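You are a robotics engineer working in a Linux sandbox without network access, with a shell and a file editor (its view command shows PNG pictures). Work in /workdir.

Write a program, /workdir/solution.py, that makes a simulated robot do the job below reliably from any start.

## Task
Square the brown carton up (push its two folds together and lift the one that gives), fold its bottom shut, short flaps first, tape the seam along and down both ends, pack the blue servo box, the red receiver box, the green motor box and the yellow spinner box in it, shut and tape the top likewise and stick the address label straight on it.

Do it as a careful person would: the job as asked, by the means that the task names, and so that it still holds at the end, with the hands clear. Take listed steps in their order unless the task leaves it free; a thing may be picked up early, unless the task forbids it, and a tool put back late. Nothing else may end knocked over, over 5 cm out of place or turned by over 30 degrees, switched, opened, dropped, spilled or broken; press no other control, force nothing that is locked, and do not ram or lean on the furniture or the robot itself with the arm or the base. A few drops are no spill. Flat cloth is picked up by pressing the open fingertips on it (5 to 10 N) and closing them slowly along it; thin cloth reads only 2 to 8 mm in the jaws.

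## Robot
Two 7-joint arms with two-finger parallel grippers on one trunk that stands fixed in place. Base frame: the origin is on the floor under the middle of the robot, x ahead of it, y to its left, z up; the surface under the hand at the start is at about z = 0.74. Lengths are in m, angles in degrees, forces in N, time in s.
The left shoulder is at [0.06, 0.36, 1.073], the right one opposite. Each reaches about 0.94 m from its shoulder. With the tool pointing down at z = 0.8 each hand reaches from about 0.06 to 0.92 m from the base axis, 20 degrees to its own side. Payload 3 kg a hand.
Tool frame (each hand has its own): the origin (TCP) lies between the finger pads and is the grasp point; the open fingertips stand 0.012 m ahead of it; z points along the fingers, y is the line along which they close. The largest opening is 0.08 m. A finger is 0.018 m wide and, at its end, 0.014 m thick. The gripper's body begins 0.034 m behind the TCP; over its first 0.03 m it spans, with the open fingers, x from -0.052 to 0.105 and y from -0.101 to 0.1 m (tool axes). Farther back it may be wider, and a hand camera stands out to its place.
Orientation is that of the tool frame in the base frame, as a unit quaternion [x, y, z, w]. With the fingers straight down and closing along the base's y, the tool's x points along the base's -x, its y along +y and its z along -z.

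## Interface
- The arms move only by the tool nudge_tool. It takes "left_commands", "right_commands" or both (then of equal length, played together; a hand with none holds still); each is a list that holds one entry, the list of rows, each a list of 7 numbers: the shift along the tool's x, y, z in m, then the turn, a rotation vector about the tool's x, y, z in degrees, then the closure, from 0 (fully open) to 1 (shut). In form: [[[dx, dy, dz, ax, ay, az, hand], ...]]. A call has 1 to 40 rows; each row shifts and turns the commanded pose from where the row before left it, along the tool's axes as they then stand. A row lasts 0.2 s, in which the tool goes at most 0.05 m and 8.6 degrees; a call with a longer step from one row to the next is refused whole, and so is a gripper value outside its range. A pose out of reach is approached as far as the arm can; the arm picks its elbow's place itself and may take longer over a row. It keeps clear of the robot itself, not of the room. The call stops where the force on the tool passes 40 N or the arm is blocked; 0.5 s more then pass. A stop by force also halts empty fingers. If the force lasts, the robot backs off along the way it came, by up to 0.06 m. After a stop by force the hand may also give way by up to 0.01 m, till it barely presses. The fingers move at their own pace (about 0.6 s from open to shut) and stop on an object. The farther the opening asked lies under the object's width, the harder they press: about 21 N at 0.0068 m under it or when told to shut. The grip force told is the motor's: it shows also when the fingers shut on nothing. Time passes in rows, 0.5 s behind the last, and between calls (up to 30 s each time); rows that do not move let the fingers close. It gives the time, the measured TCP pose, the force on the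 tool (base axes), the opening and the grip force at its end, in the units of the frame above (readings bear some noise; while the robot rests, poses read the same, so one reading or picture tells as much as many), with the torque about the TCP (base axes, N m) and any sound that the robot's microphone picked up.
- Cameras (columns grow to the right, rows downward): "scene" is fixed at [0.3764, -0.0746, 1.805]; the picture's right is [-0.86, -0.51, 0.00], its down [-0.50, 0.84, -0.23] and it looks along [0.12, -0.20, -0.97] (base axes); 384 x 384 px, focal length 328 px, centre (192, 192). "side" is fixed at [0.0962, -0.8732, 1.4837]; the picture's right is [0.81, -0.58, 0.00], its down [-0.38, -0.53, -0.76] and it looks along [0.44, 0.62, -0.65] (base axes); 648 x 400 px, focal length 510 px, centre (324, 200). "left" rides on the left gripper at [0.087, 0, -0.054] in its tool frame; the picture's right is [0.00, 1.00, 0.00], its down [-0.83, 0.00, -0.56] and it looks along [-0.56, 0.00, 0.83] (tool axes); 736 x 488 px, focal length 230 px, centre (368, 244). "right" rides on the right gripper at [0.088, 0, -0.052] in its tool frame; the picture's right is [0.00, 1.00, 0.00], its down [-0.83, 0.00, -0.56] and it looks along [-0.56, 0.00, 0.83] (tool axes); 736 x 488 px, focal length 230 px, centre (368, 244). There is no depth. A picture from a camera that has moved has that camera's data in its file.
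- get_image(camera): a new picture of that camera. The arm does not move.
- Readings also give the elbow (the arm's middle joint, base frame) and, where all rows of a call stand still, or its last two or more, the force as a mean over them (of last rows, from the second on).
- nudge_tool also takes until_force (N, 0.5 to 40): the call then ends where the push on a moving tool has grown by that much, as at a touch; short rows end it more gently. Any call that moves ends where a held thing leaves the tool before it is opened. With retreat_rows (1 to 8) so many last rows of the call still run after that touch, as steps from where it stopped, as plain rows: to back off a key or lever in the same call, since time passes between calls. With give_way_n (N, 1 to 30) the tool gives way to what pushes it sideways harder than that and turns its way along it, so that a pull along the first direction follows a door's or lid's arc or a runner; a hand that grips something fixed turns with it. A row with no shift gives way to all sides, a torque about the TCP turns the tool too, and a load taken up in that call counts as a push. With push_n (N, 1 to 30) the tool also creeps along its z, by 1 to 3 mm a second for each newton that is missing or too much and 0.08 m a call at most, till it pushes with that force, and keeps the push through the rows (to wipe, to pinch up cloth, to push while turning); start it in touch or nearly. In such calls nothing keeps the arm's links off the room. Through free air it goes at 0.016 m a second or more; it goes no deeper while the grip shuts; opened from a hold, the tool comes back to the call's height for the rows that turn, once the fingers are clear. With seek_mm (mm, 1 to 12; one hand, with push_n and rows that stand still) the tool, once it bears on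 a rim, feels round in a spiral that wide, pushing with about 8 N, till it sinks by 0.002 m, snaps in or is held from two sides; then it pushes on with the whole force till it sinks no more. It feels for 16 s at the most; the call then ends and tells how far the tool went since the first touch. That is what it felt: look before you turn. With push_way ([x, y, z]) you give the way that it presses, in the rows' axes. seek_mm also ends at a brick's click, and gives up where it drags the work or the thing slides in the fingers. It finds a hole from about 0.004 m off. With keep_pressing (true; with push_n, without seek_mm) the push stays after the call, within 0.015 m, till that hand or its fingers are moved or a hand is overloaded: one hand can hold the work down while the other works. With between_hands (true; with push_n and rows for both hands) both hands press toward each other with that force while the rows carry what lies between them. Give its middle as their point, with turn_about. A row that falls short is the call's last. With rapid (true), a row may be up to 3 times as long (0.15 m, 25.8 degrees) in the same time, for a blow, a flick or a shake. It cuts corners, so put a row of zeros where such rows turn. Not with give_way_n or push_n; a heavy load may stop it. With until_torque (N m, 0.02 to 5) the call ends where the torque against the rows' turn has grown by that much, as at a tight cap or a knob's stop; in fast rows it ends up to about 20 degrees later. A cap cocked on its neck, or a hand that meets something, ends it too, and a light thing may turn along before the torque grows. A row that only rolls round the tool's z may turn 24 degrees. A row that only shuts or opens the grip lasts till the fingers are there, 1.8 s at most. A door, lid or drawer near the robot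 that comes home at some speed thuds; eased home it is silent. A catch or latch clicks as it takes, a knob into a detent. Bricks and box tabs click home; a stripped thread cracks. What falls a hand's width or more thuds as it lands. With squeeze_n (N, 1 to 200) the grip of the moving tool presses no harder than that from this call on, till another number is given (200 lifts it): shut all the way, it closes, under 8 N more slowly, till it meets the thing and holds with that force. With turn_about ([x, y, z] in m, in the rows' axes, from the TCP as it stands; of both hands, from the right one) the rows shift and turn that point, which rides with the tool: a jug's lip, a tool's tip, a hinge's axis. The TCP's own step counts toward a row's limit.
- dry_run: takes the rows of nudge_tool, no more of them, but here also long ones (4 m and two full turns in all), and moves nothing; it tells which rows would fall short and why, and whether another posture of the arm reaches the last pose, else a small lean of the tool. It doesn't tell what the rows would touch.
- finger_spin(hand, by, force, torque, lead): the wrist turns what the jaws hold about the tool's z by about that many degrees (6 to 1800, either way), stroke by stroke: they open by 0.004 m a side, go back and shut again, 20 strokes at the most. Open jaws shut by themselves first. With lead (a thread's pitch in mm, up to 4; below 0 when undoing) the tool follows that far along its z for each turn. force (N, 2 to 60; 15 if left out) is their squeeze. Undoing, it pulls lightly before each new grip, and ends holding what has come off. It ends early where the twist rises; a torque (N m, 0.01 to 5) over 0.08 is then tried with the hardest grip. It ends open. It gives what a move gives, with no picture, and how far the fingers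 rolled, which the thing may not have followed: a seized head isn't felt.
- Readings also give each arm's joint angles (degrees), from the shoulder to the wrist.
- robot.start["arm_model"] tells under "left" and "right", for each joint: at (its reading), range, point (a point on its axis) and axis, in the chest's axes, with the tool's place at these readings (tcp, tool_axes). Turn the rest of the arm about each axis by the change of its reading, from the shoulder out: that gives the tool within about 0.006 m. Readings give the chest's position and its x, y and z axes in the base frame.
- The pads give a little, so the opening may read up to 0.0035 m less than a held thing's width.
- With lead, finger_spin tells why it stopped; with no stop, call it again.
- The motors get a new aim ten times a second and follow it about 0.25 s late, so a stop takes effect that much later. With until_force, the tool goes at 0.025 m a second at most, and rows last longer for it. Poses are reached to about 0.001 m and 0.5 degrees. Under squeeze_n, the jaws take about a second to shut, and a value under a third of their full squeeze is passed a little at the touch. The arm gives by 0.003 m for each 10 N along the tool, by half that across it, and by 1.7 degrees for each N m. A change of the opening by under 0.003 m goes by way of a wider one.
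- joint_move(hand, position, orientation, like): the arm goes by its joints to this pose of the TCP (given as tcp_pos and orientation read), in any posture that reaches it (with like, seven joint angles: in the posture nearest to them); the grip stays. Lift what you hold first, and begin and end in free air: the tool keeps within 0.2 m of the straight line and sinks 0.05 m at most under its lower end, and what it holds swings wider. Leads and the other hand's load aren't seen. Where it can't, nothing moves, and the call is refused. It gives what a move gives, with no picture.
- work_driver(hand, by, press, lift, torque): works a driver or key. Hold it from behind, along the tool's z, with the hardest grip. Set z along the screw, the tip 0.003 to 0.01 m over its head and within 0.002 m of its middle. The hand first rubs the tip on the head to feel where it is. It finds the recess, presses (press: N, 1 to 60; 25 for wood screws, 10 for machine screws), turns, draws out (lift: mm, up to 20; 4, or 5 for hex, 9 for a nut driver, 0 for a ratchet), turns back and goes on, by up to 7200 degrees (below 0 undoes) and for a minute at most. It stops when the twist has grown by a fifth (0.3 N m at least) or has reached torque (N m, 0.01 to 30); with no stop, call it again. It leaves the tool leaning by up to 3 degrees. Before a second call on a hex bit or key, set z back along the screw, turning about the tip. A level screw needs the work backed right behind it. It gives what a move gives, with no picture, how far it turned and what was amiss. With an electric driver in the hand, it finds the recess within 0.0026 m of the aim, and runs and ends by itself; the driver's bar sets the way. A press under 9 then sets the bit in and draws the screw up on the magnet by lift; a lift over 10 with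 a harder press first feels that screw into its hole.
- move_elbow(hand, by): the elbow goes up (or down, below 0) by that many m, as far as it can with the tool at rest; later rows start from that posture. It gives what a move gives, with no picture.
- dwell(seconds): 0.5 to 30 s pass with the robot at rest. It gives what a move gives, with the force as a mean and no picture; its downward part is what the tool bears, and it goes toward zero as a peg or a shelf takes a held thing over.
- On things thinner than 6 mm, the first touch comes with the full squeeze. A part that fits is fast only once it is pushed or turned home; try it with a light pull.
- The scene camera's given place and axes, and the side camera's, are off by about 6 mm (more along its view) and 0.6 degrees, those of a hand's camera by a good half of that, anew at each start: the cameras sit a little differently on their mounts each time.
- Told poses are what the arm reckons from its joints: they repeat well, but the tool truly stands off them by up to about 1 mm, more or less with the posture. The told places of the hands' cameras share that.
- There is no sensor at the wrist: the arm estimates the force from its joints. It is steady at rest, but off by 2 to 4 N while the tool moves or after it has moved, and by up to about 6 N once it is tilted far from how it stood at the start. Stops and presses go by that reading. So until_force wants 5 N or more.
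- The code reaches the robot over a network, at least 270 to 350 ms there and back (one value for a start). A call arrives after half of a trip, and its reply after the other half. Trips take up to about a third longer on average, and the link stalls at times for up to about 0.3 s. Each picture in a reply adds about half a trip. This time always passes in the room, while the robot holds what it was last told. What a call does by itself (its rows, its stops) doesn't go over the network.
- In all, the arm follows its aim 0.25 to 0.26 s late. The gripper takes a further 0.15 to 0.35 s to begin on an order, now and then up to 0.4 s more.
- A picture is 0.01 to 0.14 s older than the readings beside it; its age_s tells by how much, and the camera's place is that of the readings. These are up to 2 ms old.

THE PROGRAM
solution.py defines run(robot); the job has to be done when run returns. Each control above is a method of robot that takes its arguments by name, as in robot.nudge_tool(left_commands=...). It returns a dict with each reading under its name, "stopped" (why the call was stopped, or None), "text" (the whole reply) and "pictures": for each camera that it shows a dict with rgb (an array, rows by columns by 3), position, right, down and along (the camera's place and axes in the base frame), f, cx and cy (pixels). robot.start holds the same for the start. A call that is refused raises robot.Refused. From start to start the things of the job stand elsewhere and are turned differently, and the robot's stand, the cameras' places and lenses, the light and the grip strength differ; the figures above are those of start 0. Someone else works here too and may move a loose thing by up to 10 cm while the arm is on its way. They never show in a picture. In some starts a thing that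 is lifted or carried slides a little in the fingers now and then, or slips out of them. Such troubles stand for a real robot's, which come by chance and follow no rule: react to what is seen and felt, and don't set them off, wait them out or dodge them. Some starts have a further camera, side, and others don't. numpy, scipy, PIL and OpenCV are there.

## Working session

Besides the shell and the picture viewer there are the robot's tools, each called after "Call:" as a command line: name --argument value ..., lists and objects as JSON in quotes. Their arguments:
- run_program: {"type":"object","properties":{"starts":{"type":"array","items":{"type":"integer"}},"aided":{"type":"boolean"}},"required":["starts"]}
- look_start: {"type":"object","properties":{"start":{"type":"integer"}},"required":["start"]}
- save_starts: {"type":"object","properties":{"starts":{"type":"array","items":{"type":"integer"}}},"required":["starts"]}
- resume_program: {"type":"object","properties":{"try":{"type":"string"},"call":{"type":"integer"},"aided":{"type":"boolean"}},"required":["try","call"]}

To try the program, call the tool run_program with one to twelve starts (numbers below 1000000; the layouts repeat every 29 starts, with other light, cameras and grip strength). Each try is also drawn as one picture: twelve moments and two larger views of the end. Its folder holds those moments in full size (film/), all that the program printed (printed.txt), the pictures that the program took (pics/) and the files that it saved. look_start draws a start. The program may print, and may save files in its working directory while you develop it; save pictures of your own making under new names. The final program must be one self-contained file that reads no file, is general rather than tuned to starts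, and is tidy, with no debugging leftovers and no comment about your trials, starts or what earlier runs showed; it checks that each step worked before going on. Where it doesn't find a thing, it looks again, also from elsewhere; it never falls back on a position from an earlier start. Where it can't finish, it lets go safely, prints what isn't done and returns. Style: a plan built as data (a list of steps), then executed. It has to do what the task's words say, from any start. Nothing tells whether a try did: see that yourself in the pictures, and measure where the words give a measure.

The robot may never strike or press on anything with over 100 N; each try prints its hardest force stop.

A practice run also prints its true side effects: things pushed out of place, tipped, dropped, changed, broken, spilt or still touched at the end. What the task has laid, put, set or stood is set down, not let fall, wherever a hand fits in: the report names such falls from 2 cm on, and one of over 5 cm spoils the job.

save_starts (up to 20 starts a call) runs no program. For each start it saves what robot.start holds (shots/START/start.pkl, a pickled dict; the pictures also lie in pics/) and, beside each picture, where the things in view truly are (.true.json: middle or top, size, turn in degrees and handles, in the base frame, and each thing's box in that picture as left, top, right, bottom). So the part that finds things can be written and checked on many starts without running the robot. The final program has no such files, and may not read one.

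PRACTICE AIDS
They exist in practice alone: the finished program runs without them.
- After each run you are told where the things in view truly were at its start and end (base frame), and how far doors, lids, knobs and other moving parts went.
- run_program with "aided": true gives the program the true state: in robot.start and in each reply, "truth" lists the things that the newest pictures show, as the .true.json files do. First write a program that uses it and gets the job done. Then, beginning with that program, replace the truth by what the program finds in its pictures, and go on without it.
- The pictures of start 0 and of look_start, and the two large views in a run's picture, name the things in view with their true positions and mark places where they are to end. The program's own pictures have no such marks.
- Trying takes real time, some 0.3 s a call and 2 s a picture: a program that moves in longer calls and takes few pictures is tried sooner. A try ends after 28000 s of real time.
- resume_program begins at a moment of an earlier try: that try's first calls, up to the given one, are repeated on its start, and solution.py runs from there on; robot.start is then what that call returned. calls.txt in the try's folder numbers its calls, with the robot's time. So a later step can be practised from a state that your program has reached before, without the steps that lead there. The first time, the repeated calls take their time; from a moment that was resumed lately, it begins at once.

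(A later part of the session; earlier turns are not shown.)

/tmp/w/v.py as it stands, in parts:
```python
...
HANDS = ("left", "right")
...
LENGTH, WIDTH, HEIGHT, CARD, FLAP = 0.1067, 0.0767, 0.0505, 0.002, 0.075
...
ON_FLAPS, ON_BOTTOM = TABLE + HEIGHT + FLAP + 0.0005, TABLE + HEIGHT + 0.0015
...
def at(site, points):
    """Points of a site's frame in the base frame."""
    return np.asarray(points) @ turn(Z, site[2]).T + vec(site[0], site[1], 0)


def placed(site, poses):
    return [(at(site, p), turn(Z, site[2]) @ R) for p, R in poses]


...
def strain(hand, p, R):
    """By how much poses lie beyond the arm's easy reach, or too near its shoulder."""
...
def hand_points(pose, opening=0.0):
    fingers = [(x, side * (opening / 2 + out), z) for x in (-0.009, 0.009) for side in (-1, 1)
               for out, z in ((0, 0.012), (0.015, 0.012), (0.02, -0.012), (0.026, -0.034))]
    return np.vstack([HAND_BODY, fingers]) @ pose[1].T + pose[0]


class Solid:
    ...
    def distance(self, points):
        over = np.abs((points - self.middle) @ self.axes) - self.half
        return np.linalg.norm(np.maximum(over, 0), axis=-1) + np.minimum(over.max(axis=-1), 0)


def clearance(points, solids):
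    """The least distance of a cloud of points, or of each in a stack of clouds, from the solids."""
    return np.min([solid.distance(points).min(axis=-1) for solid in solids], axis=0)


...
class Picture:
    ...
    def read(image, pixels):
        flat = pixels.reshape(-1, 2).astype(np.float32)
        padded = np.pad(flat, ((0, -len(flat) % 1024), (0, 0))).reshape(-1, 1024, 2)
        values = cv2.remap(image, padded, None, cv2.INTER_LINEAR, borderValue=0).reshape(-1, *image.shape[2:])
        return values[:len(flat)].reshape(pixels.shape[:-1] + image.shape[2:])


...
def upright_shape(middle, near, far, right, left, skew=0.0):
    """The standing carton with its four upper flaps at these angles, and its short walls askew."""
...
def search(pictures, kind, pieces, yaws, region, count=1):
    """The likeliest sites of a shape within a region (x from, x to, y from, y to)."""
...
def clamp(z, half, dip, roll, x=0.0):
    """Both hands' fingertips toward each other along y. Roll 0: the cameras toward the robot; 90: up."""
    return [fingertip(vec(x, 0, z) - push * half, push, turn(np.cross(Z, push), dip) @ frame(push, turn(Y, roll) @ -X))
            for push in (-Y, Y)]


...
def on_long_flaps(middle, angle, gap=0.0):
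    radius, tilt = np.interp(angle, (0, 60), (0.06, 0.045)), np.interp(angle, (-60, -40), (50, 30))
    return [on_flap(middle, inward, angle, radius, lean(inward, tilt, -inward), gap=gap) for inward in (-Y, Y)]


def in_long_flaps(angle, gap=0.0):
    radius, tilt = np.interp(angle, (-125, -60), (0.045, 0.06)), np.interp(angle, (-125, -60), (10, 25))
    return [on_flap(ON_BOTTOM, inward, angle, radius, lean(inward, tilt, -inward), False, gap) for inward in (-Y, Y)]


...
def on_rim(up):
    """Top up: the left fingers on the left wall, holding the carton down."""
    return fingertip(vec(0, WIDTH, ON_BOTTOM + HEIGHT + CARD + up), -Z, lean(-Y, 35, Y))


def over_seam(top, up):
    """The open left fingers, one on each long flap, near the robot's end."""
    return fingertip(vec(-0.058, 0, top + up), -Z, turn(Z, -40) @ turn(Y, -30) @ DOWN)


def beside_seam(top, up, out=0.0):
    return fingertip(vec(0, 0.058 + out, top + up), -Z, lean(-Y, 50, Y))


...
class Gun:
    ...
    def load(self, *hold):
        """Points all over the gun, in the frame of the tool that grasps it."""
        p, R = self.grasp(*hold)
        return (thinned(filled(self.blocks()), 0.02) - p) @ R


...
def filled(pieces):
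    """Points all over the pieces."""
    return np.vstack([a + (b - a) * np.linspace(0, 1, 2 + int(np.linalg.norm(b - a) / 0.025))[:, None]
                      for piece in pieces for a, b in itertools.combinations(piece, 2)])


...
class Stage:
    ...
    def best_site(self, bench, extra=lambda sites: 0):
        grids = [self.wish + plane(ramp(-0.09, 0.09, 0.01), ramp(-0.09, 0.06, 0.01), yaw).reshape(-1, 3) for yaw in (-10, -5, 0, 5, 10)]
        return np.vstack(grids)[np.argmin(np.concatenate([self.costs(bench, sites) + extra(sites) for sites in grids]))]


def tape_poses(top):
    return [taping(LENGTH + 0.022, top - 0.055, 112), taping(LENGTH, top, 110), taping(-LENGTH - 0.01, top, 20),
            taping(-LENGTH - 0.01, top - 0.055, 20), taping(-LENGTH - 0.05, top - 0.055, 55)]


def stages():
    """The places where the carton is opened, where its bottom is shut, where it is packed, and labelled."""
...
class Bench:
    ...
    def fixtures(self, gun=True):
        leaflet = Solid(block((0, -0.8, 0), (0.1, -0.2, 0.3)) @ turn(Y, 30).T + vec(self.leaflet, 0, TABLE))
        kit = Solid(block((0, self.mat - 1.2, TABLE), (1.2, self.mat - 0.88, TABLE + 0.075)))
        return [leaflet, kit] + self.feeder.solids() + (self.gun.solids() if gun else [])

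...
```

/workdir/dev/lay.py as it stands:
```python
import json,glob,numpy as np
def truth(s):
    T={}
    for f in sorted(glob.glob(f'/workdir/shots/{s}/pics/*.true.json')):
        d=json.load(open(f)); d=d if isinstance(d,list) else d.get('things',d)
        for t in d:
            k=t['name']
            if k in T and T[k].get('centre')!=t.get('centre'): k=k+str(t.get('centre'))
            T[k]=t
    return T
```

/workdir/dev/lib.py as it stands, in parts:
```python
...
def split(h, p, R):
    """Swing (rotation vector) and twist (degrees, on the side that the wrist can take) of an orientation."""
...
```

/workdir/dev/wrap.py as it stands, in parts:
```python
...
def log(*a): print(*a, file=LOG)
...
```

```bash
cd /workdir; cat > /tmp/w/near.py <<'EOF'
import sys,re,glob
for d in sorted(glob.glob('/workdir/runs/08[689]_*')):
    L=open(d+'/log.txt').read().split('\n'); step=None; site=None; rows=[]
    out=[]
    for l in L:
        if l.startswith('===='):
            if rows:
                r=min(rows); out.append(f"[{step}] site {site} minx {r[0]},{r[1]},{r[2]} q{r[3]} maxq4 {max(int(x[3].split(',')[3]) for x in rows)}"+(' OOR' if any(x[4] for x in rows) else ''))
            rows=[]; step=l.split()[1]
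        m=re.search(r'FIT card (\S+) (\S+)',l)
        if m: site=m.group(1)+' '+m.group(2)
        m=re.search(r'nudge tape:\d+ .*\|R (\d+),(-?\d+),(\d+) F\S+ w2\S+ q(\S+)',l)
        if m and int(m.group(1))<420: rows.append((int(m.group(1)),int(m.group(2)),int(m.group(3)),m.group(4),'out of reach' in l))
    print(d.split('/')[-1][:12].ljust(13),' | '.join(out))
EOF
python /tmp/w/near.py
```

```text
086_start61   [9] site 553,-319 0.7 minx 273,-332,970 q-19,-2,-23,163,47,103,-55 maxq4 166 | [20] site 515,-325 0.7 minx 232,-336,923 q-22,8,-22,164,42,99,-66 maxq4 167
086_start62   [9] site 563,-309 -0.1 minx 281,-318,1008 q-18,-14,-23,168,50,102,-45 maxq4 168 | [20] site 545,-313 0.6 minx 261,-325,935 q-23,4,-19,165,48,98,-62 maxq4 165
086_start66   [9] site 562,-312 0.2 minx 280,-317,970 q-18,-5,-22,166,51,100,-54 maxq4 168 | [20] site 541,-306 -0.2 minx 255,-313,936 q-22,2,-19,168,50,97,-62 maxq4 168
086_start70   [9] site 563,-313 0.6 minx 282,-322,998 q-23,-11,-18,166,50,103,-49 maxq4 167 | [20] site 549,-298 0.1 minx 265,-304,936 q-23,2,-15,167,52,97,-62 maxq4 167
086_start73   [9] site 561,-308 -0.1 minx 281,-311,997 q-20,-13,-20,168,52,101,-48 maxq4 168 | [20] site 523,-300 0.2 minx 242,-310,923 q-22,5,-20,168,49,96,-65 maxq4 169
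086_start75   [9] site 562,-310 1.8 minx 276,-326,970 q-19,-4,-22,165,49,101,-54 maxq4 166 | [20] site 544,-316 -1.9 minx 258,-316,935 q-24,2,-18,168,50,97,-62 maxq4 168
086_start77   [9] site 561,-310 -0.4 minx 276,-313,970 q-21,-6,-19,168,52,100,-54 maxq4 169 | [20] site 550,-307 -0.2 minx 266,-312,935 q-25,3,-14,166,52,98,-61 maxq4 166
086_start80   [9] site 538,-300 6.2 minx 254,-337,997 q-18,-9,-26,164,41,106,-51 maxq4 164 | [20] site 504,-323 -0.7 minx 219,-329,924 q-36,4,-13,169,41,96,-65 maxq4 170 OOR
086_start83   [9] site 563,-312 -0.2 minx 277,-316,1010 q-25,-16,-18,169,51,103,-46 maxq4 169 | [20] site 553,-306 -2.7 minx 267,-294,924 q-24,2,-14,171,59,93,-64 maxq4 172
086_start85   [9] site 541,-298 4.8 minx 258,-328,971 q-18,-4,-24,165,44,102,-55 maxq4 166 | [20] site 514,-325 0.1 minx 233,-334,934 q-25,2,-23,168,43,98,-63 maxq4 168
088_start104  [9] site 560,-312 3.3 minx 276,-334,997 q-21,-8,-22,164,46,105,-50 maxq4 164 | [20] site 543,-313 -0.8 minx 258,-318,922 q-24,6,-17,166,50,96,-64 maxq4 167
088_start87   [9] site 562,-309 1.6 minx 279,-319,971 q-22,-4,-18,166,51,101,-54 maxq4 167 | [20] site 542,-312 -2.4 minx 256,-307,935 q-24,1,-17,169,52,96,-62 maxq4 169
088_start88   [9] site 559,-314 3.5 minx 279,-338,969 q-20,-1,-22,162,46,103,-55 maxq4 163 | [20] site 542,-307 0.0 minx 261,-313,895 q-21,14,-17,163,53,95,-70 maxq4 167
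088_start89   [9] site 562,-308 -0.4 minx 279,-313,997 q-20,-12,-21,168,51,102,-48 maxq4 169 | [20] site 543,-303 -0.1 minx 258,-312,934 q-20,1,-21,169,51,96,-62 maxq4 169
088_start92   [9] site 563,-310 0.8 minx 278,-322,1010 q-24,-13,-18,167,49,105,-46 maxq4 167 | [20] site 552,-307 0.8 minx 268,-312,936 q-25,3,-14,166,52,98,-61 maxq4 166
088_start93   [9] site 561,-312 -0.7 minx 279,-316,997 q-22,-10,-19,166,50,104,-49 maxq4 168 | [20] site 534,-316 0.1 minx 249,-321,937 q-24,2,-19,168,47,98,-62 maxq4 168
088_start94   [9] site 564,-309 1.4 minx 282,-315,998 q-25,-12,-16,168,52,102,-48 maxq4 168 | [20] site 554,-313 0.5 minx 273,-320,936 q-26,3,-14,165,51,98,-61 maxq4 165
088_start96   [9] site 562,-310 -0.6 minx 279,-312,1007 q-24,-15,-17,169,52,103,-46 maxq4 169 | [20] site 544,-305 -1.7 minx 260,-303,935 q-25,2,-14,168,52,97,-62 maxq4 168
088_start97   [9] site 561,-312 0.1 minx 280,-316,997 q-19,-13,-23,168,51,101,-48 maxq4 169 | [20] site 543,-304 0.6 minx 262,-314,923 q-20,6,-19,166,51,97,-64 maxq4 166
088_start98   [9] site 561,-309 0.4 minx 281,-316,1008 q-54,-22,11,173,58,106,-47 maxq4 173 | [9] site 557,-305 1.0 minx 276,-320,1008 q-20,-20,-25,171,50,99,-43 maxq4 174 | [9] site 559,-302 1.9 minx 277,-320,1009 q-22,-16,-20,168,49,103,-46 maxq4 168 | [20] site 555,-315 0.0 minx 270,-324,935 q-24,3,-17,166,51,97,-61 maxq4 166
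089_start100  [9] site 560,-310 1.4 minx 279,-323,970 q-19,-4,-21,165,50,101,-54 maxq4 166 | [20] site 533,-327 -0.4 minx 248,-329,935 q-23,3,-22,167,47,98,-62 maxq4 167
089_start101  [9] site 560,-313 0.7 minx 274,-322,969 q-14,-10,-30,170,51,96,-52 maxq4 171 | [20] site 537,-304 -0.8 minx 298,-306,995 q-70,-30,34,174,68,109,-27 maxq4 174 OOR
089_start103  [9] site 560,-311 0.4 minx 276,-319,1008 q-23,-18,-21,170,50,101,-45 maxq4 170 | [20] site 548,-301 -1.4 minx 267,-298,934 q-23,-0,-16,171,57,94,-61 maxq4 171
089_start105  [9] site 559,-315 5.6 minx 278,-350,969 q-22,1,-20,160,44,105,-56 maxq4 161 | [20] site 538,-316 4.0 minx 257,-342,923 q-25,8,-18,162,44,99,-64 maxq4 162
089_start107  [9] site 565,-311 -0.2 minx 280,-318,998 q-21,-19,-23,172,52,97,-44 maxq4 173 | [20] site 541,-304 -1.5 minx 257,-303,933 q-21,-3,-21,173,54,93,-61 maxq4 173
089_start108  [9] site 561,-312 -0.2 minx 276,-317,970 q-19,-5,-21,167,51,100,-54 maxq4 168
089_start110  [9] site 560,-312 -0.3 minx 277,-316,997 q-17,-17,-26,171,51,98,-46 maxq4 171 | [20] site 545,-315 0.8 minx 259,-322,935 q-22,0,-22,169,51,96,-61 maxq4 169
089_start111  [9] site 562,-310 -0.7 minx 280,-314,970 q-18,-5,-21,167,52,100,-54 maxq4 168 | [20] site 544,-311 0.1 minx 261,-317,936 q-22,3,-19,166,50,98,-62 maxq4 166
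089_start113  [9] site 531,-310 4.7 minx 251,-341,970 q-16,-4,-29,165,41,102,-55 maxq4 166
089_start115  [9] site 564,-310 0.6 minx 278,-315,972 q-23,-6,-18,167,52,100,-53 maxq4 169 | [20] site 552,-307 -1.8 minx 265,-303,936 q-24,1,-16,169,54,96,-61 maxq4 169
```

```bash
cd /workdir; cat dev/build.py | head -80; ls runs/089_start113; grep -E "====|SEE|TROUBLE" runs/089_start108/log.txt | sed -n '38,90p' | cut -c1-150
```

```text
#!/usr/bin/env python3
"""build.py final | build.py [key=value ...]"""
import sys, glob, json, py_compile, re
src = ''.join(open(f).read() for f in sorted(glob.glob('/workdir/src/p*.py')))
open('/tmp/w/v.py', 'w').write(src)
if sys.argv[1:] != ['final']:
    conf = {k: (int(v) if v.isdigit() else v) for k, v in (a.split('=') for a in sys.argv[1:])}
    src += open('/workdir/dev/wrap.py').read().replace('@CONF@', json.dumps(conf))
    if 'resume' in conf:
        for r in conf['resume'].split(','): print(r, [l.strip() for l in open(f"/workdir/runs/{r}/log.txt") if l.startswith(f"==== {conf.get('state', conf['step'])} ")][:1])
open('/workdir/solution.py', 'w').write(src); py_compile.compile('/workdir/solution.py', doraise=True)
calls.txt
film
film.png
log.txt
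pics
printed.txt
shots.bin
shots.pkl
solution.py
state0.pkl
state1.pkl
state10.pkl
state11.pkl
state12.pkl
state13.pkl
state14.pkl
state15.pkl
state16.pkl
state17.pkl
state18.pkl
state2.pkl
state26.pkl
state3.pkl
state4.pkl
state5.pkl
state6.pkl
state7.pkl
state8.pkl
state9.pkl
==== 99 find the things again after call 294 cpu 42
   SEE 531,-373 y-16.0 a-42,-9,-68,-76 sk-3 q0.77 err 1.7,-2.8 y-0.0 true -39,-10,-68,-70
==== 15 pack the red receiver box after call 321 cpu 46
   TROUBLE Trouble('the carton seems to have moved')
==== 99 find the things again after call 330 cpu 46
   SEE 540,-441 y-13.1 a-38,-11,-71,-72 sk-2 q0.72 err -1.2,-0.7 y-0.1 true -39,-10,-68,-70
==== 15 pack the red receiver box after call 361 cpu 50
==== 16 pack the green motor box after call 377 cpu 51
==== 17 pack the yellow spinner box after call 393 cpu 51
==== 18 fold the top's short flaps after call 409 cpu 51
   SEE 542,-443 y-13.1 a-41,-9,-69,-75 sk-3 q0.77 err 1.2,-2.2 y-0.1 true -39,-10,-68,-70
   TROUBLE OutOfReach('left hand out of reach, approached as far as the arm can: row 3 (row 3: the arm is stretched; short by 0.016 m and 0.0 degrees)
==== 99 find the things again after call 415 cpu 52
   SEE 542,-443 y-13.1 a-42,-9,-68,-75 sk-3 q0.77 err 1.3,-2.2 y-0.1 true -39,-10,-68,-70
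==== 18 fold the top's short flaps after call 438 cpu 53
   SEE 542,-443 y-13.1 a-41,-9,-69,-75 sk-3 q0.78 err 1.2,-2.1 y-0.1 true -39,-10,-68,-70
   TROUBLE OutOfReach('left hand out of reach, approached as far as the arm can: row 4 (row 4: the arm is stretched; short by 0.009 m and 0.0 degrees)
==== 99 find the things again after call 444 cpu 53
   SEE 542,-443 y-13.1 a-42,-9,-68,-75 sk-3 q0.78 err 1.2,-2.1 y-0.1 true -39,-10,-68,-70
==== 18 fold the top's short flaps after call 467 cpu 54
   SEE 542,-442 y-13.1 a-41,-9,-68,-75 sk-3 q0.78 err 1.2,-1.9 y-0.1 true -39,-10,-68,-70
   TROUBLE OutOfReach('left hand out of reach, approached as far as the arm can: row 5 (row 5: the arm is stretched; short by 0.017 m and 0.0 degrees)
==== 99 find the things again after call 473 cpu 55
   SEE 542,-443 y-13.1 a-41,-9,-68,-75 sk-3 q0.77 err 1.2,-2.3 y-0.1 true -39,-10,-68,-70
==== 18 fold the top's short flaps after call 496 cpu 56
   SEE 542,-443 y-13.1 a-42,-9,-68,-75 sk-3 q0.77 err 1.4,-2.2 y-0.1 true -39,-10,-68,-70
   TROUBLE OutOfReach('left hand out of reach, approached as far as the arm can: row 3 (row 3: the arm is stretched; short by 0.016 m and 0.0 degrees)
==== 99 find the things again after call 502 cpu 56
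   SEE 542,-443 y-13.1 a-41,-10,-68,-75 sk-3 q0.78 err 1.2,-2.1 y-0.1 true -39,-10,-68,-70
==== 18 fold the top's short flaps after call 525 cpu 57
   SEE 542,-443 y-13.1 a-41,-9,-68,-75 sk-3 q0.77 err 1.3,-2.0 y-0.1 true -39,-10,-68,-70
   TROUBLE OutOfReach('left hand out of reach, approached as far as the arm can: row 4 (row 4: the arm is stretched; short by 0.017 m and 0.0 degrees)
==== 99 find the things again after call 531 cpu 58
   SEE 542,-443 y-13.1 a-41,-9,-68,-75 sk-3 q0.77 err 1.3,-2.2 y-0.1 true -39,-10,-68,-70
==== 18 fold the top's short flaps after call 554 cpu 59
   SEE 542,-443 y-13.1 a-41,-9,-68,-75 sk-3 q0.80 err 1.3,-2.1 y-0.1 true -39,-10,-68,-70
   TROUBLE OutOfReach('left hand out of reach, approached as far as the arm can: row 3 (row 3: the arm is stretched; short by 0.008 m and 0.0 degrees)
==== 99 find the things again after call 560 cpu 59
   SEE 542,-442 y-13.1 a-41,-9,-69,-74 sk-3 q0.83 err 1.2,-1.6 y-0.1 true -39,-10,-68,-70
==== 18 fold the top's short flaps after call 583 cpu 60
   SEE 542,-443 y-13.1 a-41,-9,-68,-75 sk-3 q0.77 err 1.3,-2.2 y-0.1 true -39,-10,-68,-70
   TROUBLE OutOfReach('left hand out of reach, approached as far as the arm can: row 4 (row 4: the arm is stretched; short by 0.016 m and 0.0 degrees)
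==== 99 let go after call 589 cpu 61
```

```bash
cd /workdir; sed -n 1,200p dev/wrap.py | grep -n "state" ; cat /tmp/w/ld.py; ls runs | grep -E "^08[2-9]_" | tr '\n' ' '
```

```text
91:def dump_state(job):
95:def load_state(job, S):
139:        states = [pickle.load(open(f"/workdir/runs/{r}/state{CONF.get('state', first)}.pkl", 'rb')) for r in CONF['resume'].split(',')]
140:        load_state(job, min(states, key=lambda S: sum(np.linalg.norm(S['aim'][h][0] - job.arms.pose(h)[0]) for h in HANDS)))
144:        if index < 99 and not os.path.exists(f'state{index}.pkl'): pickle.dump(dump_state(job), open(f'state{index}.pkl', 'wb'))
155:        pickle.dump(dump_state(job), open(f'state{first + len(PLAN)}.pkl', 'wb'))
from v import *
import pickle,time,sys,os
sys.path.insert(0,'/workdir/dev')
from lay import truth
np.set_printoptions(precision=3,suppress=True,linewidth=160)
GUN={0:(0.632,-0.641,7),4:(0.608,-0.72,32),25:(0.704,-0.701,-2),27:(0.566,-0.613,-5)}
FLAT={4:dict(centre=(0.534,-0.374),yaw=-77)}
def err(a,b,per=360): return np.r_[(a[:2]-b[:2])*1000,wrap(a[2]-b[2],per)]
def load(s):
    S=pickle.load(open(f'/workdir/runs/048_start{s}/survey.pkl','rb'))
    P=[Picture(o['hand'],o['shot'],0.08,np.zeros(6)) for o in S]
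    f=f'm{s}.pkl'
    if not os.path.exists(f): pickle.dump(calibrate(P),open(f,'wb'))
    m=pickle.load(open(f,'rb')); P=[Picture(o['hand'],o['shot'],0.08,m[o['hand']]) for o in S]
    for h in HANDS:
        Q=[p for p in P if p.hand==h]
        for p in Q: p.correct(m[h])
        c=table_cast(Q)
        for p in Q: p.balance(c)
    return P,truth(s)
def draw(p,models,free=True):
    im=p.rgb.astype(np.uint8).copy()
    if free: im[(p.free-cv2.erode(p.free,np.ones((3,3))))>0]=(0,255,255)
    for m in models:
        _,_,pts=outline(p,m,3)
        for u,v in pts: im[int(round(v)),int(round(u))]=(255,0,255)
    return im
def shots(run,keep=lambda s:True):
    import glob
    run=run.replace(':','_start'); d=(glob.glob(f'/workdir/runs/{run}')+glob.glob(f'/workdir/runs/{run}*'))[0]
    D=pickle.load(open(d+'/shots.pkl','rb')); out=[]
    for s in filter(keep,D['shots']):
        raw=s['shot']['rgb']
        if isinstance(raw,tuple): raw=np.fromfile(d+'/shots.bin',np.uint8,raw[1],offset=raw[0])
        sh={**s['shot'],'rgb':cv2.imdecode(raw,cv2.IMREAD_COLOR)}
        p=Picture(s['hand'],sh,s['reading'][s['hand']+'_width'],D['mounts'][s['hand']]); p.balance(D['casts'][s['hand']]); p.meta=s; out.append(p)
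    return out
def thing(T,name): return next((t for t in T or [] if t['name'].startswith(name)),None)
082_start30 082_start31 082_start33 082_start34 082_start44 082_start52 082_start55 082_start56 083_start31 084_start31 085_start31 086_start61 086_start62 086_start66 086_start70 086_start73 086_start75 086_start77 086_start80 086_start83 086_start85 087_start75 088_start104 088_start87 088_start88 088_start89 088_start92 088_start93 088_start94 088_start96 088_start97 088_start98 089_start100 089_start101 089_start103 089_start105 089_start107 089_start108 089_start110 089_start111 089_start113 089_start115 
```

```bash
cd /workdir; sed -n 88,100p dev/wrap.py; cat > /tmp/w/st.py <<'EOF'
from ld import *
import v,glob,__main__
def state(run,n):
    run=run.replace(':','_start'); S=pickle.load(open(f'/workdir/runs/{run}/state{n}.pkl','rb')); return S
EOF
cd /tmp/w; python - <<'EOF'
from st import *
S=state('089:113',1); print(S.keys()); print({k:type(x) for k,x in S.items()})
EOF
grep -E "====|SEE|TROUBLE" /workdir/runs/082_start55/log.txt | cut -c1-120 | tail -32
```

```text
        x = object.__new__(globals()[o[1]]); vars(x).update({k: unpack_obj(v) for k, v in o[2].items()}); return x
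    return {k: unpack_obj(v) for k, v in o.items()} if isinstance(o, dict) else o

def dump_state(job):
    return dict(n=job.arms.robot.n, opening=job.arms.opening, aim=job.arms.aim, mounts=job.eyes.mounts, casts=job.eyes.casts,
                job=pack_obj({k: v for k, v in vars(job).items() if k not in ('arms', 'eyes', 'stages', 'put_down', 'crease_heights')}))

def load_state(job, S):
    job.arms.robot.n = S['n']; job.arms.opening, job.arms.aim = S['opening'], S['aim']
    job.eyes.mounts, job.eyes.casts = S['mounts'], S['casts']
    if 'job' in S:
        vars(job).update(unpack_obj(S['job'])); vars(job.bench).setdefault('misses', []); g = job.bench.gun; job.bench.gun = g if hasattr(g, 'lie') else Gun(g.site); return
    job.carton = Carton(**S['carton']); b = S['bench']
dict_keys(['n', 'opening', 'aim', 'mounts', 'casts', 'job'])
{'n': <class 'int'>, 'opening': <class 'dict'>, 'aim': <class 'dict'>, 'mounts': <class 'dict'>, 'casts': <class 'dict'>, 'job': <class 'dict'>}
==== 0 find the things after call 0 cpu 1
==== 1 make room after call 12 cpu 9
==== 2 bring the flat carton into reach after call 25 cpu 19
   SEE 526,-308 y3.8 a3 sk0 q0.83 err -0.0,-0.4 y-0.2 true 2
   SEE 461,-311 y5.1 a3 sk0 q0.80 err -0.9,0.5 y0.1 true 2
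==== 3 push its folds together and lift the one that gives after call 37 cpu 25
   SEE 463,-312 y5.1 a24 sk0 q0.71 err 1.0,-1.3 y0.1 true 24
==== 4 square it up after call 50 cpu 26
   SEE 464,-332 y5.3 a88 sk0 q0.69 err 0.6,-0.4 y0.3 true 88
==== 5 stand it bottom up after call 64 cpu 26
   SEE 522,-311 y89.9 a1,2,1,-0 sk0 q0.74 err 0.3,-0.8 y-0.1 true -0,0,0,0
```

```bash
cd /workdir; sed -n 80,89p dev/wrap.py; cat > /tmp/w/st.py <<'EOF'
from ld import *
import v,glob
def unpack_obj(o):
    if isinstance(o, tuple) and len(o)==3 and isinstance(o[0],str) and isinstance(o[2],dict):
        x = object.__new__(getattr(v,o[1])); vars(x).update({k: unpack_obj(w) for k, w in o[2].items()}); return x
    return {k: unpack_obj(w) for k, w in o.items()} if isinstance(o, dict) else o
STAGES=stages()
def job(run,n):
    run=run.replace(':','_start'); S=pickle.load(open(f'/workdir/runs/{run}/state{n}.pkl','rb'))
    j=object.__new__(Job); vars(j).update(unpack_obj(S['job'])); j.stages=STAGES; return j
ALL=sorted([d.split('/')[-1].replace('_start',':') for d in glob.glob('/workdir/runs/08[689]_*') if not d.endswith('104')],key=lambda r:int(r.split(':')[1])%29)
def lay(r): return int(r.split(':')[1])%29
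def f(s): return f"{s[0]*1000:.0f},{s[1]*1000:.0f},{s[2]:.0f}"
EOF
cd /tmp/w; cat > s1.py <<'EOF'
from st import *
for r in ALL:
    j=job(r,1); b=j.bench; out=[]
    for n,s in j.stages.items():
        site=s.best_site(b); pts=at(site,s.points); room=clearance(pts,b.fixtures())
        st=max(strain(h,*p) for h in HANDS for p in placed(site,s.poses[h]))
        out.append(f"{n[:3]} {f(site)} r{room*1000:.0f} s{st*1000:.0f}".ljust(30))
    print(str(lay(r)).rjust(2),f"fr{b.front*1000:.0f} fd {f(b.feeder.site)}".ljust(24),f"gun {f(b.gun.site)}".ljust(17),''.join(out))
EOF
time python s1.py
```

```text
            angles[int(d[0] > 0) if abs(d[0]) > abs(d[1]) else 2 + int(d[1] > 0)] = t['now']
    return Carton(site, like.middle, angles)

def pack_obj(o):
    if isinstance(o, (Carton, Box, Gun, Feeder, Bench)): return ('@', type(o).__name__, {k: pack_obj(v) for k, v in vars(o).items()})
    return {k: pack_obj(v) for k, v in o.items()} if isinstance(o, dict) else o
def unpack_obj(o):
    if isinstance(o, tuple) and len(o) == 3 and isinstance(o[0], str) and o[0] == '@':
        x = object.__new__(globals()[o[1]]); vars(x).update({k: unpack_obj(v) for k, v in o[2].items()}); return x
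    return {k: unpack_obj(v) for k, v in o.items()} if isinstance(o, dict) else o
 0 fr348 fd 740,-131,21     gun 779,-673,7    lyi 490,-300,5 r20 s-106      bot 565,-310,0 r50 s-6        top 545,-315,0 r29 s-19       lab 560,-310,0 r51 s-26       
 1 fr350 fd 743,-143,-0     gun 731,-684,10   lyi 520,-300,0 r22 s-79       bot 565,-310,0 r41 s-6        top 545,-315,0 r20 s-19       lab 560,-310,0 r46 s-26       
 2 fr352 fd 738,-165,-3     gun 727,-734,0    lyi 530,-300,0 r19 s-73       bot 565,-320,0 r30 s-12       top 545,-315,0 r26 s-19       lab 560,-310,0 r25 s-26       
 3 fr348 fd 765,-156,-14    gun 713,-873,-11  lyi 520,-300,0 r54 s-79       bot 555,-320,0 r23 s-5        top 515,-335,0 r20 s-12       lab 540,-310,0 r57 s-46       
 4 fr348 fd 766,-168,-2     gun 756,-689,31   lyi 530,-300,0 r35 s-73       bot 565,-310,0 r40 s-6        top 545,-335,0 r33 s-25       lab 560,-320,0 r47 s-27       
 5 fr446 fd 886,-134,20     gun 796,-679,-4   lyi 540,-260,10 r19 s-110     bot 565,-310,0 r56 s-6        top 555,-315,0 r32 s-21       lab 560,-310,0 r115 s-26      
 6 fr344 fd 782,-127,-14    gun 746,-701,-2   lyi 510,-280,5 r24 s-109      bot 565,-310,0 r35 s-6        top 535,-315,0 r24 s-12       lab 560,-310,0 r78 s-26       
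 7 fr450 fd 829,-89,7       gun 871,-655,15   lyi 540,-310,0 r38 s-59       bot 565,-310,0 r89 s-6        top 555,-315,0 r84 s-21       lab 560,-310,0 r124 s-26      
 8 fr348 fd 764,-193,5      gun 779,-742,15   lyi 530,-300,0 r49 s-73       bot 565,-310,0 r29 s-6        top 545,-315,0 r29 s-19       lab 550,-310,0 r19 s-36       
 9 fr402 fd 803,-73,-3      gun 821,-653,8    lyi 530,-300,-10 r39 s-54     bot 565,-310,0 r61 s-6        top 545,-315,0 r57 s-19       lab 560,-310,0 r135 s-26      
10 fr354 fd 744,-143,0      gun 731,-684,10   lyi 520,-300,0 r23 s-79       bot 565,-310,0 r42 s-6        top 545,-315,0 r20 s-19       lab 560,-310,0 r46 s-26       
11 fr446 fd 806,-140,-10    gun 825,-732,25   lyi 540,-300,0 r76 s-66       bot 565,-310,0 r90 s-6        top 555,-315,0 r83 s-21       lab 560,-310,0 r77 s-26       
12 fr450 fd 837,-205,29     gun 827,-731,15   lyi 540,-310,5 r66 s-67       bot 565,-310,0 r91 s-6        top 555,-315,5 r87 s-6        lab 560,-310,0 r53 s-26       
13 fr348 fd 700,-90,-30     gun 751,-629,22   lyi 460,-310,-5 r19 s-101     bot 565,-310,0 r30 s-6        top 535,-325,0 r21 s-18       lab 560,-310,0 r63 s-26       
14 fr352 fd 753,-134,-2     gun 695,-759,-0   lyi 530,-300,-5 r24 s-64      bot 565,-310,0 r47 s-6        top 545,-325,0 r40 s-25       lab 560,-310,0 r59 s-26       
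15 fr348 fd 771,-64,-20     gun 699,-737,-13  lyi 520,-280,0 r22 s-94       bot 565,-310,0 r21 s-6        top 525,-315,0 r19 s-6        lab 560,-310,0 r64 s-26       
16 fr450 fd 799,-73,3       gun 807,-653,8    lyi 540,-280,0 r21 s-80       bot 565,-310,0 r59 s-6        top 555,-315,0 r52 s-21       lab 560,-310,0 r133 s-26      
17 fr346 fd 749,-168,11     gun 746,-740,-0   lyi 530,-300,0 r29 s-73       bot 565,-310,0 r28 s-6        top 545,-315,0 r22 s-19       lab 560,-310,0 r34 s-26       
18 fr348 fd 752,-89,0       gun 738,-687,1    lyi 530,-280,0 r23 s-87       bot 565,-310,0 r39 s-6        top 545,-315,0 r20 s-19       lab 560,-310,0 r99 s-26       
19 fr450 fd 872,-134,-2     gun 799,-744,4    lyi 540,-300,0 r66 s-66       bot 565,-310,0 r75 s-6        top 555,-315,0 r84 s-21       lab 560,-310,0 r104 s-26      
20 fr396 fd 792,-143,-0     gun 780,-684,10   lyi 530,-300,0 r33 s-73       bot 565,-310,0 r52 s-6        top 545,-315,0 r49 s-19       lab 560,-310,0 r68 s-26       
21 fr350 fd 758,-116,8      gun 774,-695,10   lyi 530,-300,-5 r31 s-64      bot 565,-310,0 r52 s-6        top 545,-315,0 r33 s-19       lab 560,-310,0 r74 s-26       
22 fr346 fd 736,-140,3      gun 696,-671,0    lyi 510,-260,-5 r23 s-106     bot 545,-300,5 r21 s-15       top 505,-325,0 r18 s0         lab 560,-310,0 r44 s-26       
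23 fr346 fd 743,-145,-0     gun 730,-686,10   lyi 520,-300,-5 r25 s-71      bot 565,-310,0 r40 s-6        top 545,-315,0 r20 s-19       lab 560,-310,0 r45 s-26       
24 fr348 fd 761,-144,2      gun 709,-736,2    lyi 510,-300,0 r20 s-86       bot 565,-310,0 r42 s-6        top 545,-315,0 r22 s-19       lab 560,-310,0 r54 s-26       
25 fr448 fd 879,-130,18     gun 845,-757,-2   lyi 540,-310,0 r44 s-59       bot 565,-310,0 r99 s-6        top 555,-315,0 r107 s-21      lab 560,-310,0 r111 s-26      
26 fr348 fd 646,-113,5      gun 712,-688,10   lyi 460,-310,5 r20 s-117      bot 535,-310,5 r24 s-14       top 505,-335,0 r12 s-6        lab 550,-310,0 r24 s-36       
27 fr352 fd 775,-120,-7     gun 703,-674,-5   lyi 500,-250,0 r21 s-129      bot 545,-300,5 r19 s-15       top 515,-325,0 r20 s-6        lab 560,-310,0 r57 s-26       
28 fr450 fd 846,-143,1      gun 833,-686,10   lyi 550,-300,-5 r44 s-50      bot 565,-310,0 r79 s-6        top 555,-315,0 r81 s-21       lab 560,-310,0 r84 s-26       
real	3m43.347s
user	3m15.712s
sys	0m24.467s
```

```bash
cd /tmp/w; top -bn1 | head -12; cat > s2.py <<'EOF'
from st import *
low=ON_BOTTOM+HEIGHT+CARD
named={'flaps':filled(upright_shape(ON_BOTTOM,-60,-25,-125,-125))}
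for k,pair in dict(clamp0=clamp(ON_BOTTOM+0.015,WIDTH,28,90),clamp3=clamp(ON_BOTTOM+0.015,WIDTH+0.03,28,90),inl=in_long_flaps(-125),onl=on_long_flaps(ON_BOTTOM,-78)).items():
    for h,p in zip('LR',pair): named[k+h]=hand_points(p)
for k,p in dict(rim=on_rim(0),over=over_seam(low,0),beside=beside_seam(low,0)).items(): named[k]=hand_points(p)
for i,p in enumerate(tape_poses(low)): named[f'tape{i}']=hand_points(p)
names=['leaf','kit','feed','label','g','g','g','g']
for r in ALL:
    if lay(r) not in (3,6,13,15,22,26,27,1): continue
    b=job(r,1).bench
    for site in ((0.545,-0.315,5),(0.525,-0.325,5)):
        out=[]
        for k,pts in named.items():
            pts=at(site,pts)
            d=[s.distance(pts).min() for s in b.fixtures()]; i=int(np.argmin(d))
            if d[i]<0.02: out.append(f"{k}/{names[i]}:{d[i]*1000:.0f}")
        print(lay(r),f"leaf{b.leaflet*1000:.0f}",f(site),' '.join(out))
EOF
time python s2.py
```

```text
top - 10:41:53 up 15:54,  0 users,  load average: 0.67, 0.58, 0.54
Tasks: 82 total, 1 running, 81 sleep, 0 d-sleep, 0 stopped, 0 zombie
%Cpu(s):  0.0 us,  2.4 sy,  0.0 ni, 97.6 id,  0.0 wa,  0.0 hi,  0.0 si,  0.0 st 
MiB Mem :   3984.7 total,   3461.5 free,    392.7 used,    380.3 buff/cache     
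MiB Swap:      0.0 total,      0.0 free,      0.0 used.   3592.1 avail Mem 

  PID USER      PR  NI    VIRT    RES    SHR S  %CPU  %MEM     TIME+ COMMAND
11518 root      20   0       0      0      0 I   4.9   0.0   1:23.97 kdamond.0
    1 root      10 -10   67860  14952   9968 S   0.0   0.4   4:02.42 process_a+
    2 root      20   0       0      0      0 S   0.0   0.0   0:00.01 kthreadd
    3 root      20   0       0      0      0 S   0.0   0.0   0:00.00 pool_work+
    4 root       0 -20       0      0      0 I   0.0   0.0   0:00.00 kworker/R+
1 leaf808 545,-315,5 onlR/g:8
1 leaf808 525,-325,5 onlR/g:18
3 leaf768 545,-315,5 tape0/leaf:-13
3 leaf768 525,-325,5 tape0/leaf:5
6 leaf792 545,-315,5 onlR/g:16 tape0/leaf:8
6 leaf792 525,-325,5 
13 leaf820 545,-315,5 clamp3L/label:17 onlR/g:10
13 leaf820 525,-325,5 onlR/g:11
15 leaf776 545,-315,5 onlR/g:14 tape0/leaf:-6
15 leaf776 525,-325,5 onlR/g:13 tape0/leaf:12
22 leaf764 545,-315,5 onlR/g:5 tape0/leaf:-16
22 leaf764 525,-325,5 clamp3R/g:14 onlR/g:5 tape0/leaf:1
26 leaf760 545,-315,5 flaps/feed:-6 clamp0L/label:1 clamp3L/label:-3 onlR/g:9 tape0/leaf:-20
26 leaf760 525,-325,5 flaps/feed:10 clamp0L/label:12 clamp3L/label:-3 onlR/g:8 tape0/leaf:-2
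27 leaf768 545,-315,5 clamp3R/g:17 onlR/g:5 tape0/leaf:-13
27 leaf768 525,-325,5 clamp3R/g:19 onlR/g:5 tape0/leaf:5
real	0m0.983s
user	0m0.984s
sys	0m0.100s
```

```bash
cd /workdir; for r in 089_start101 086_start80 089_start107 089_start105; do echo $r; awk '/==== 20 /{p=1} /==== 21 /{p=0} p' runs/$r/log.txt | grep -E "grip_gun|carry_gun|nudge tape" | grep "|R" | sed 's/|L[^|]*|R/|R/; s/ ##.*//; s/<right.*/OOR/' | cut -c1-110 | sed -n '1,3p;6,7p;12,22p'; done
```

```text
089_start101
[376] nudge grip_gun:1813 t976 |R 450,-620,1100 F1,-1,-0 w79.9 q72,38,-117,128,35,74,-61
[377] joint grip_gun:1813 t980 |R 450,-620,1100 F0,0,1 w79.9 q0,-17,-32,130,-10,65,-26
[378] nudge grip_gun:1816 t984 |R 506,-726,937 F-0,0,0 w56.0 q-6,18,-35,120,14,46,-48
[386] nudge carry_gun:1843 t1003 |R 744,-314,1067 F1,-1,-2 w22.0 q-11,40,-5,84,84,103,67
[388] nudge tape:1917 t1006 |R 763,-314,957 F1,-0,-1 w22.0 q-10,54,-6,75,86,103,71
[397] nudge tape:1917 t1031 |R 639,-313,1045 F2,-1,5 w22.0 q-12,26,-6,110,80,104,42
[399] nudge tape:1917 t1034 |R 591,-311,1048 F3,-2,12 w22.0 q-10,15,-8,121,74,96,37
[404] nudge tape:1922 t1044 |R 544,-310,1049 F1,-3,7 w22.0 q-10,8,-9,130,72,96,33
[406] nudge tape:1922 t1046 |R 492,-308,1049 F2,-2,10 w22.0 q-10,-3,-9,140,68,90,29
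[408] nudge tape:1922 t1052 |R 366,-306,1038 F2,-1,-2 w22.0 q-12,-24,-16,164,63,87,10
[410] nudge tape:1922 t1058 |R 298,-306,995 F2,-1,-1 w22.0 q-70,-30,34,174,68,109,-27 OOR
[411] nudge tape:1922 t1059 |R 299,-306,995 F2,-1,-1 w22.0 q-70,-30,34,174,68,109,-27 OOR
[417] nudge carry_gun:1843 t1078 |R 299,-306,995 F1,-1,-3 w22.0 q-70,-30,34,174,68,109,-27 OOR
[422] nudge carry_gun:1843 t1087 |R 299,-306,995 F2,-2,-0 w22.0 q-70,-30,34,174,68,109,-27 OOR
[427] nudge carry_gun:1843 t1097 |R 299,-306,995 F1,-2,-2 w22.0 q-70,-30,34,174,68,109,-27 OOR
[432] nudge carry_gun:1843 t1106 |R 299,-306,995 F1,-2,-2 w22.0 q-70,-30,34,174,68,109,-27 OOR
086_start80
[369] nudge grip_gun:1809 t952 |R 449,-620,1100 F-1,1,-2 w79.4 q-121,-58,66,126,51,88,-73
[370] joint grip_gun:1809 t956 |R 450,-620,1100 F-2,0,-1 w79.4 q0,-17,-32,130,-10,65,-26
[371] nudge grip_gun:1812 t960 |R 507,-640,937 F-2,1,-1 w55.5 q1,9,-33,131,7,42,-37
[379] nudge carry_gun:1839 t980 |R 712,-332,1066 F-3,-1,-5 w22.0 q-11,36,-8,91,83,106,64
[381] nudge tape:1913 t983 |R 731,-331,955 F-3,-0,-6 w22.0 q-12,50,-6,83,82,105,68
[390] nudge tape:1913 t1007 |R 606,-329,1047 F-3,-0,2 w22.0 q-12,22,-9,115,78,106,40 <heard: rip>
[392] nudge tape:1913 t1010 |R 558,-329,1049 F-1,0,4 w22.0 q-13,16,-9,124,75,106,33 <heard: rip>
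[397] nudge tape:1918 t1019 |R 511,-331,1049 F-3,0,2 w22.0 q-14,10,-11,132,72,106,28 <heard: rip>
[399] nudge tape:1918 t1022 |R 457,-330,1049 F-1,-1,1 w22.0 q-15,3,-12,141,68,106,23 <heard: rip>
[401] nudge tape:1918 t1027 |R 333,-329,1037 F-4,-1,-4 w22.0 q-20,-12,-17,160,56,106,0 <heard: rip, rip>
[403] nudge tape:1918 t1033 |R 263,-329,992 F-2,-0,-6 w22.0 q-23,-11,-23,168,46,103,-30
[404] nudge tape:1918 t1039 |R 219,-329,936 F-8,-1,-4 w22.0 q-36,1,-13,170,41,98,-63 <heard: rip>
[406] nudge tape:1918 t1041 |R 219,-329,924 F-6,-1,-5 w22.0 q-36,4,-13,169,41,96,-65
[408] nudge tape:1918 t1043 |R 220,-328,904 F-7,-1,-4 w22.0 q-35,10,-12,167,43,94,-69 OOR
[414] nudge carry_gun:1839 t1066 |R 510,-642,810 F-2,0,-5 w22.0 q-19,24,-12,131,13,25,-41 <heard: snap>
089_start107
[307] nudge grip_gun:1813 t779 |R 449,-620,1100 F-1,3,1 w79.9 q22,-24,-50,130,-20,68,-18
[308] joint grip_gun:1813 t780 |R 450,-620,1100 F1,1,-0 w79.9 q0,-18,-31,131,-10,65,-25
[309] nudge grip_gun:1816 t784 |R 589,-684,937 F-2,1,1 w55.9 q-4,24,-30,110,16,50,-52
[317] nudge carry_gun:1843 t803 |R 750,-318,1066 F-0,0,-7 w22.0 q-13,41,-2,83,84,102,67
[319] nudge tape:1917 t806 |R 769,-317,956 F-3,1,-5 w22.0 q-11,54,-5,72,80,100,74
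[328] nudge tape:1917 t830 |R 644,-313,1047 F1,-2,2 w22.0 q-12,23,-5,109,76,98,44 <heard: rip>
[330] nudge tape:1917 t833 |R 596,-312,1049 F2,1,4 w22.0 q-12,16,-6,120,75,98,36 <heard: rip>
[335] nudge tape:1922 t842 |R 549,-310,1049 F1,1,3 w22.0 q-13,10,-6,129,74,97,32 <heard: rip>
[337] nudge tape:1922 t845 |R 496,-308,1049 F1,0,2 w22.0 q-14,2,-7,138,72,98,26 <heard: rip>
[339] nudge tape:1922 t849 |R 370,-305,1036 F-2,2,-5 w22.0 q-18,-14,-11,160,65,97,5 <heard: rip, rip>
[341] nudge tape:1922 t856 |R 300,-305,990 F-2,0,-4 w22.0 q-21,-16,-17,170,58,95,-26
[342] nudge tape:1922 t861 |R 257,-303,933 F-4,2,-5 w22.1 q-21,-3,-21,173,54,93,-61 <heard: rip>
[344] nudge tape:1922 t863 |R 258,-304,920 F-2,2,-4 w22.4 q-20,2,-20,171,56,92,-64 <heard: rip>
[346] nudge tape:1922 t865 |R 262,-304,892 F-4,1,-3 w23.0 q-20,11,-19,168,59,92,-70 <heard: rip, snap, rip>
[348] nudge tape:1922 t873 |R 290,-304,964 F1,2,-5 w23.0 q-19,-10,-18,170,57,93,-18
[350] nudge tape:1922 t875 |R 301,-304,1073 F-0,-2,-8 w22.8 q-21,-34,-18,170,56,101,12 <heard: snap>
089_start105
[391] nudge grip_gun:1813 t979 |R 450,-620,1101 F2,2,-1 w79.8 q20,-23,-48,130,-19,67,-19
[392] joint grip_gun:1813 t981 |R 450,-620,1100 F-0,0,1 w79.8 q0,-18,-31,131,-10,65,-26
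[393] nudge grip_gun:1816 t984 |R 550,-659,936 F1,0,-0 w55.7 q-1,17,-31,121,12,46,-41
[401] nudge carry_gun:1843 t1003 |R 746,-308,1066 F1,-0,-3 w21.9 q-12,43,-4,78,82,107,69
[403] nudge tape:1917 t1006 |R 764,-307,956 F-1,0,-3 w21.9 q-12,57,-2,70,81,105,74
[412] nudge tape:1917 t1030 |R 640,-316,1043 F2,2,4 w21.9 q-13,28,-5,105,76,106,44 <heard: rip>
[414] nudge tape:1917 t1033 |R 593,-318,1045 F2,2,8 w21.9 q-14,22,-5,115,74,107,35 <heard: rip>
[419] nudge tape:1922 t1042 |R 545,-321,1046 F2,1,3 w21.9 q-15,16,-6,124,72,107,30 <heard: rip>
[421] nudge tape:1922 t1044 |R 492,-325,1046 F4,2,7 w21.9 q-16,10,-8,133,68,108,24 <heard: rip>
[423] nudge tape:1922 t1049 |R 369,-334,1034 F-0,1,-4 w21.9 q-20,-5,-12,152,58,107,0 <heard: rip, rip>
[425] nudge tape:1922 t1055 |R 301,-339,991 F1,1,-2 w21.9 q-23,-4,-16,160,49,105,-30
[426] nudge tape:1922 t1060 |R 257,-342,935 F-6,1,-4 w21.9 q-25,5,-18,162,44,100,-62 <heard: rip>
[428] nudge tape:1922 t1062 |R 257,-342,923 F-3,2,-2 w21.9 q-25,8,-18,162,44,99,-64
[430] nudge tape:1922 t1064 |R 259,-343,895 F-4,1,0 w21.9 q-24,15,-17,159,46,97,-68 <heard: rip>
[432] nudge tape:1922 t1072 |R 287,-341,966 F2,-0,-2 w21.9 q-22,-0,-18,161,47,102,-21
[434] nudge tape:1922 t1074 |R 299,-340,1074 F0,-0,-7 w21.9 q-22,-21,-20,161,49,111,6 <heard: snap>
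```

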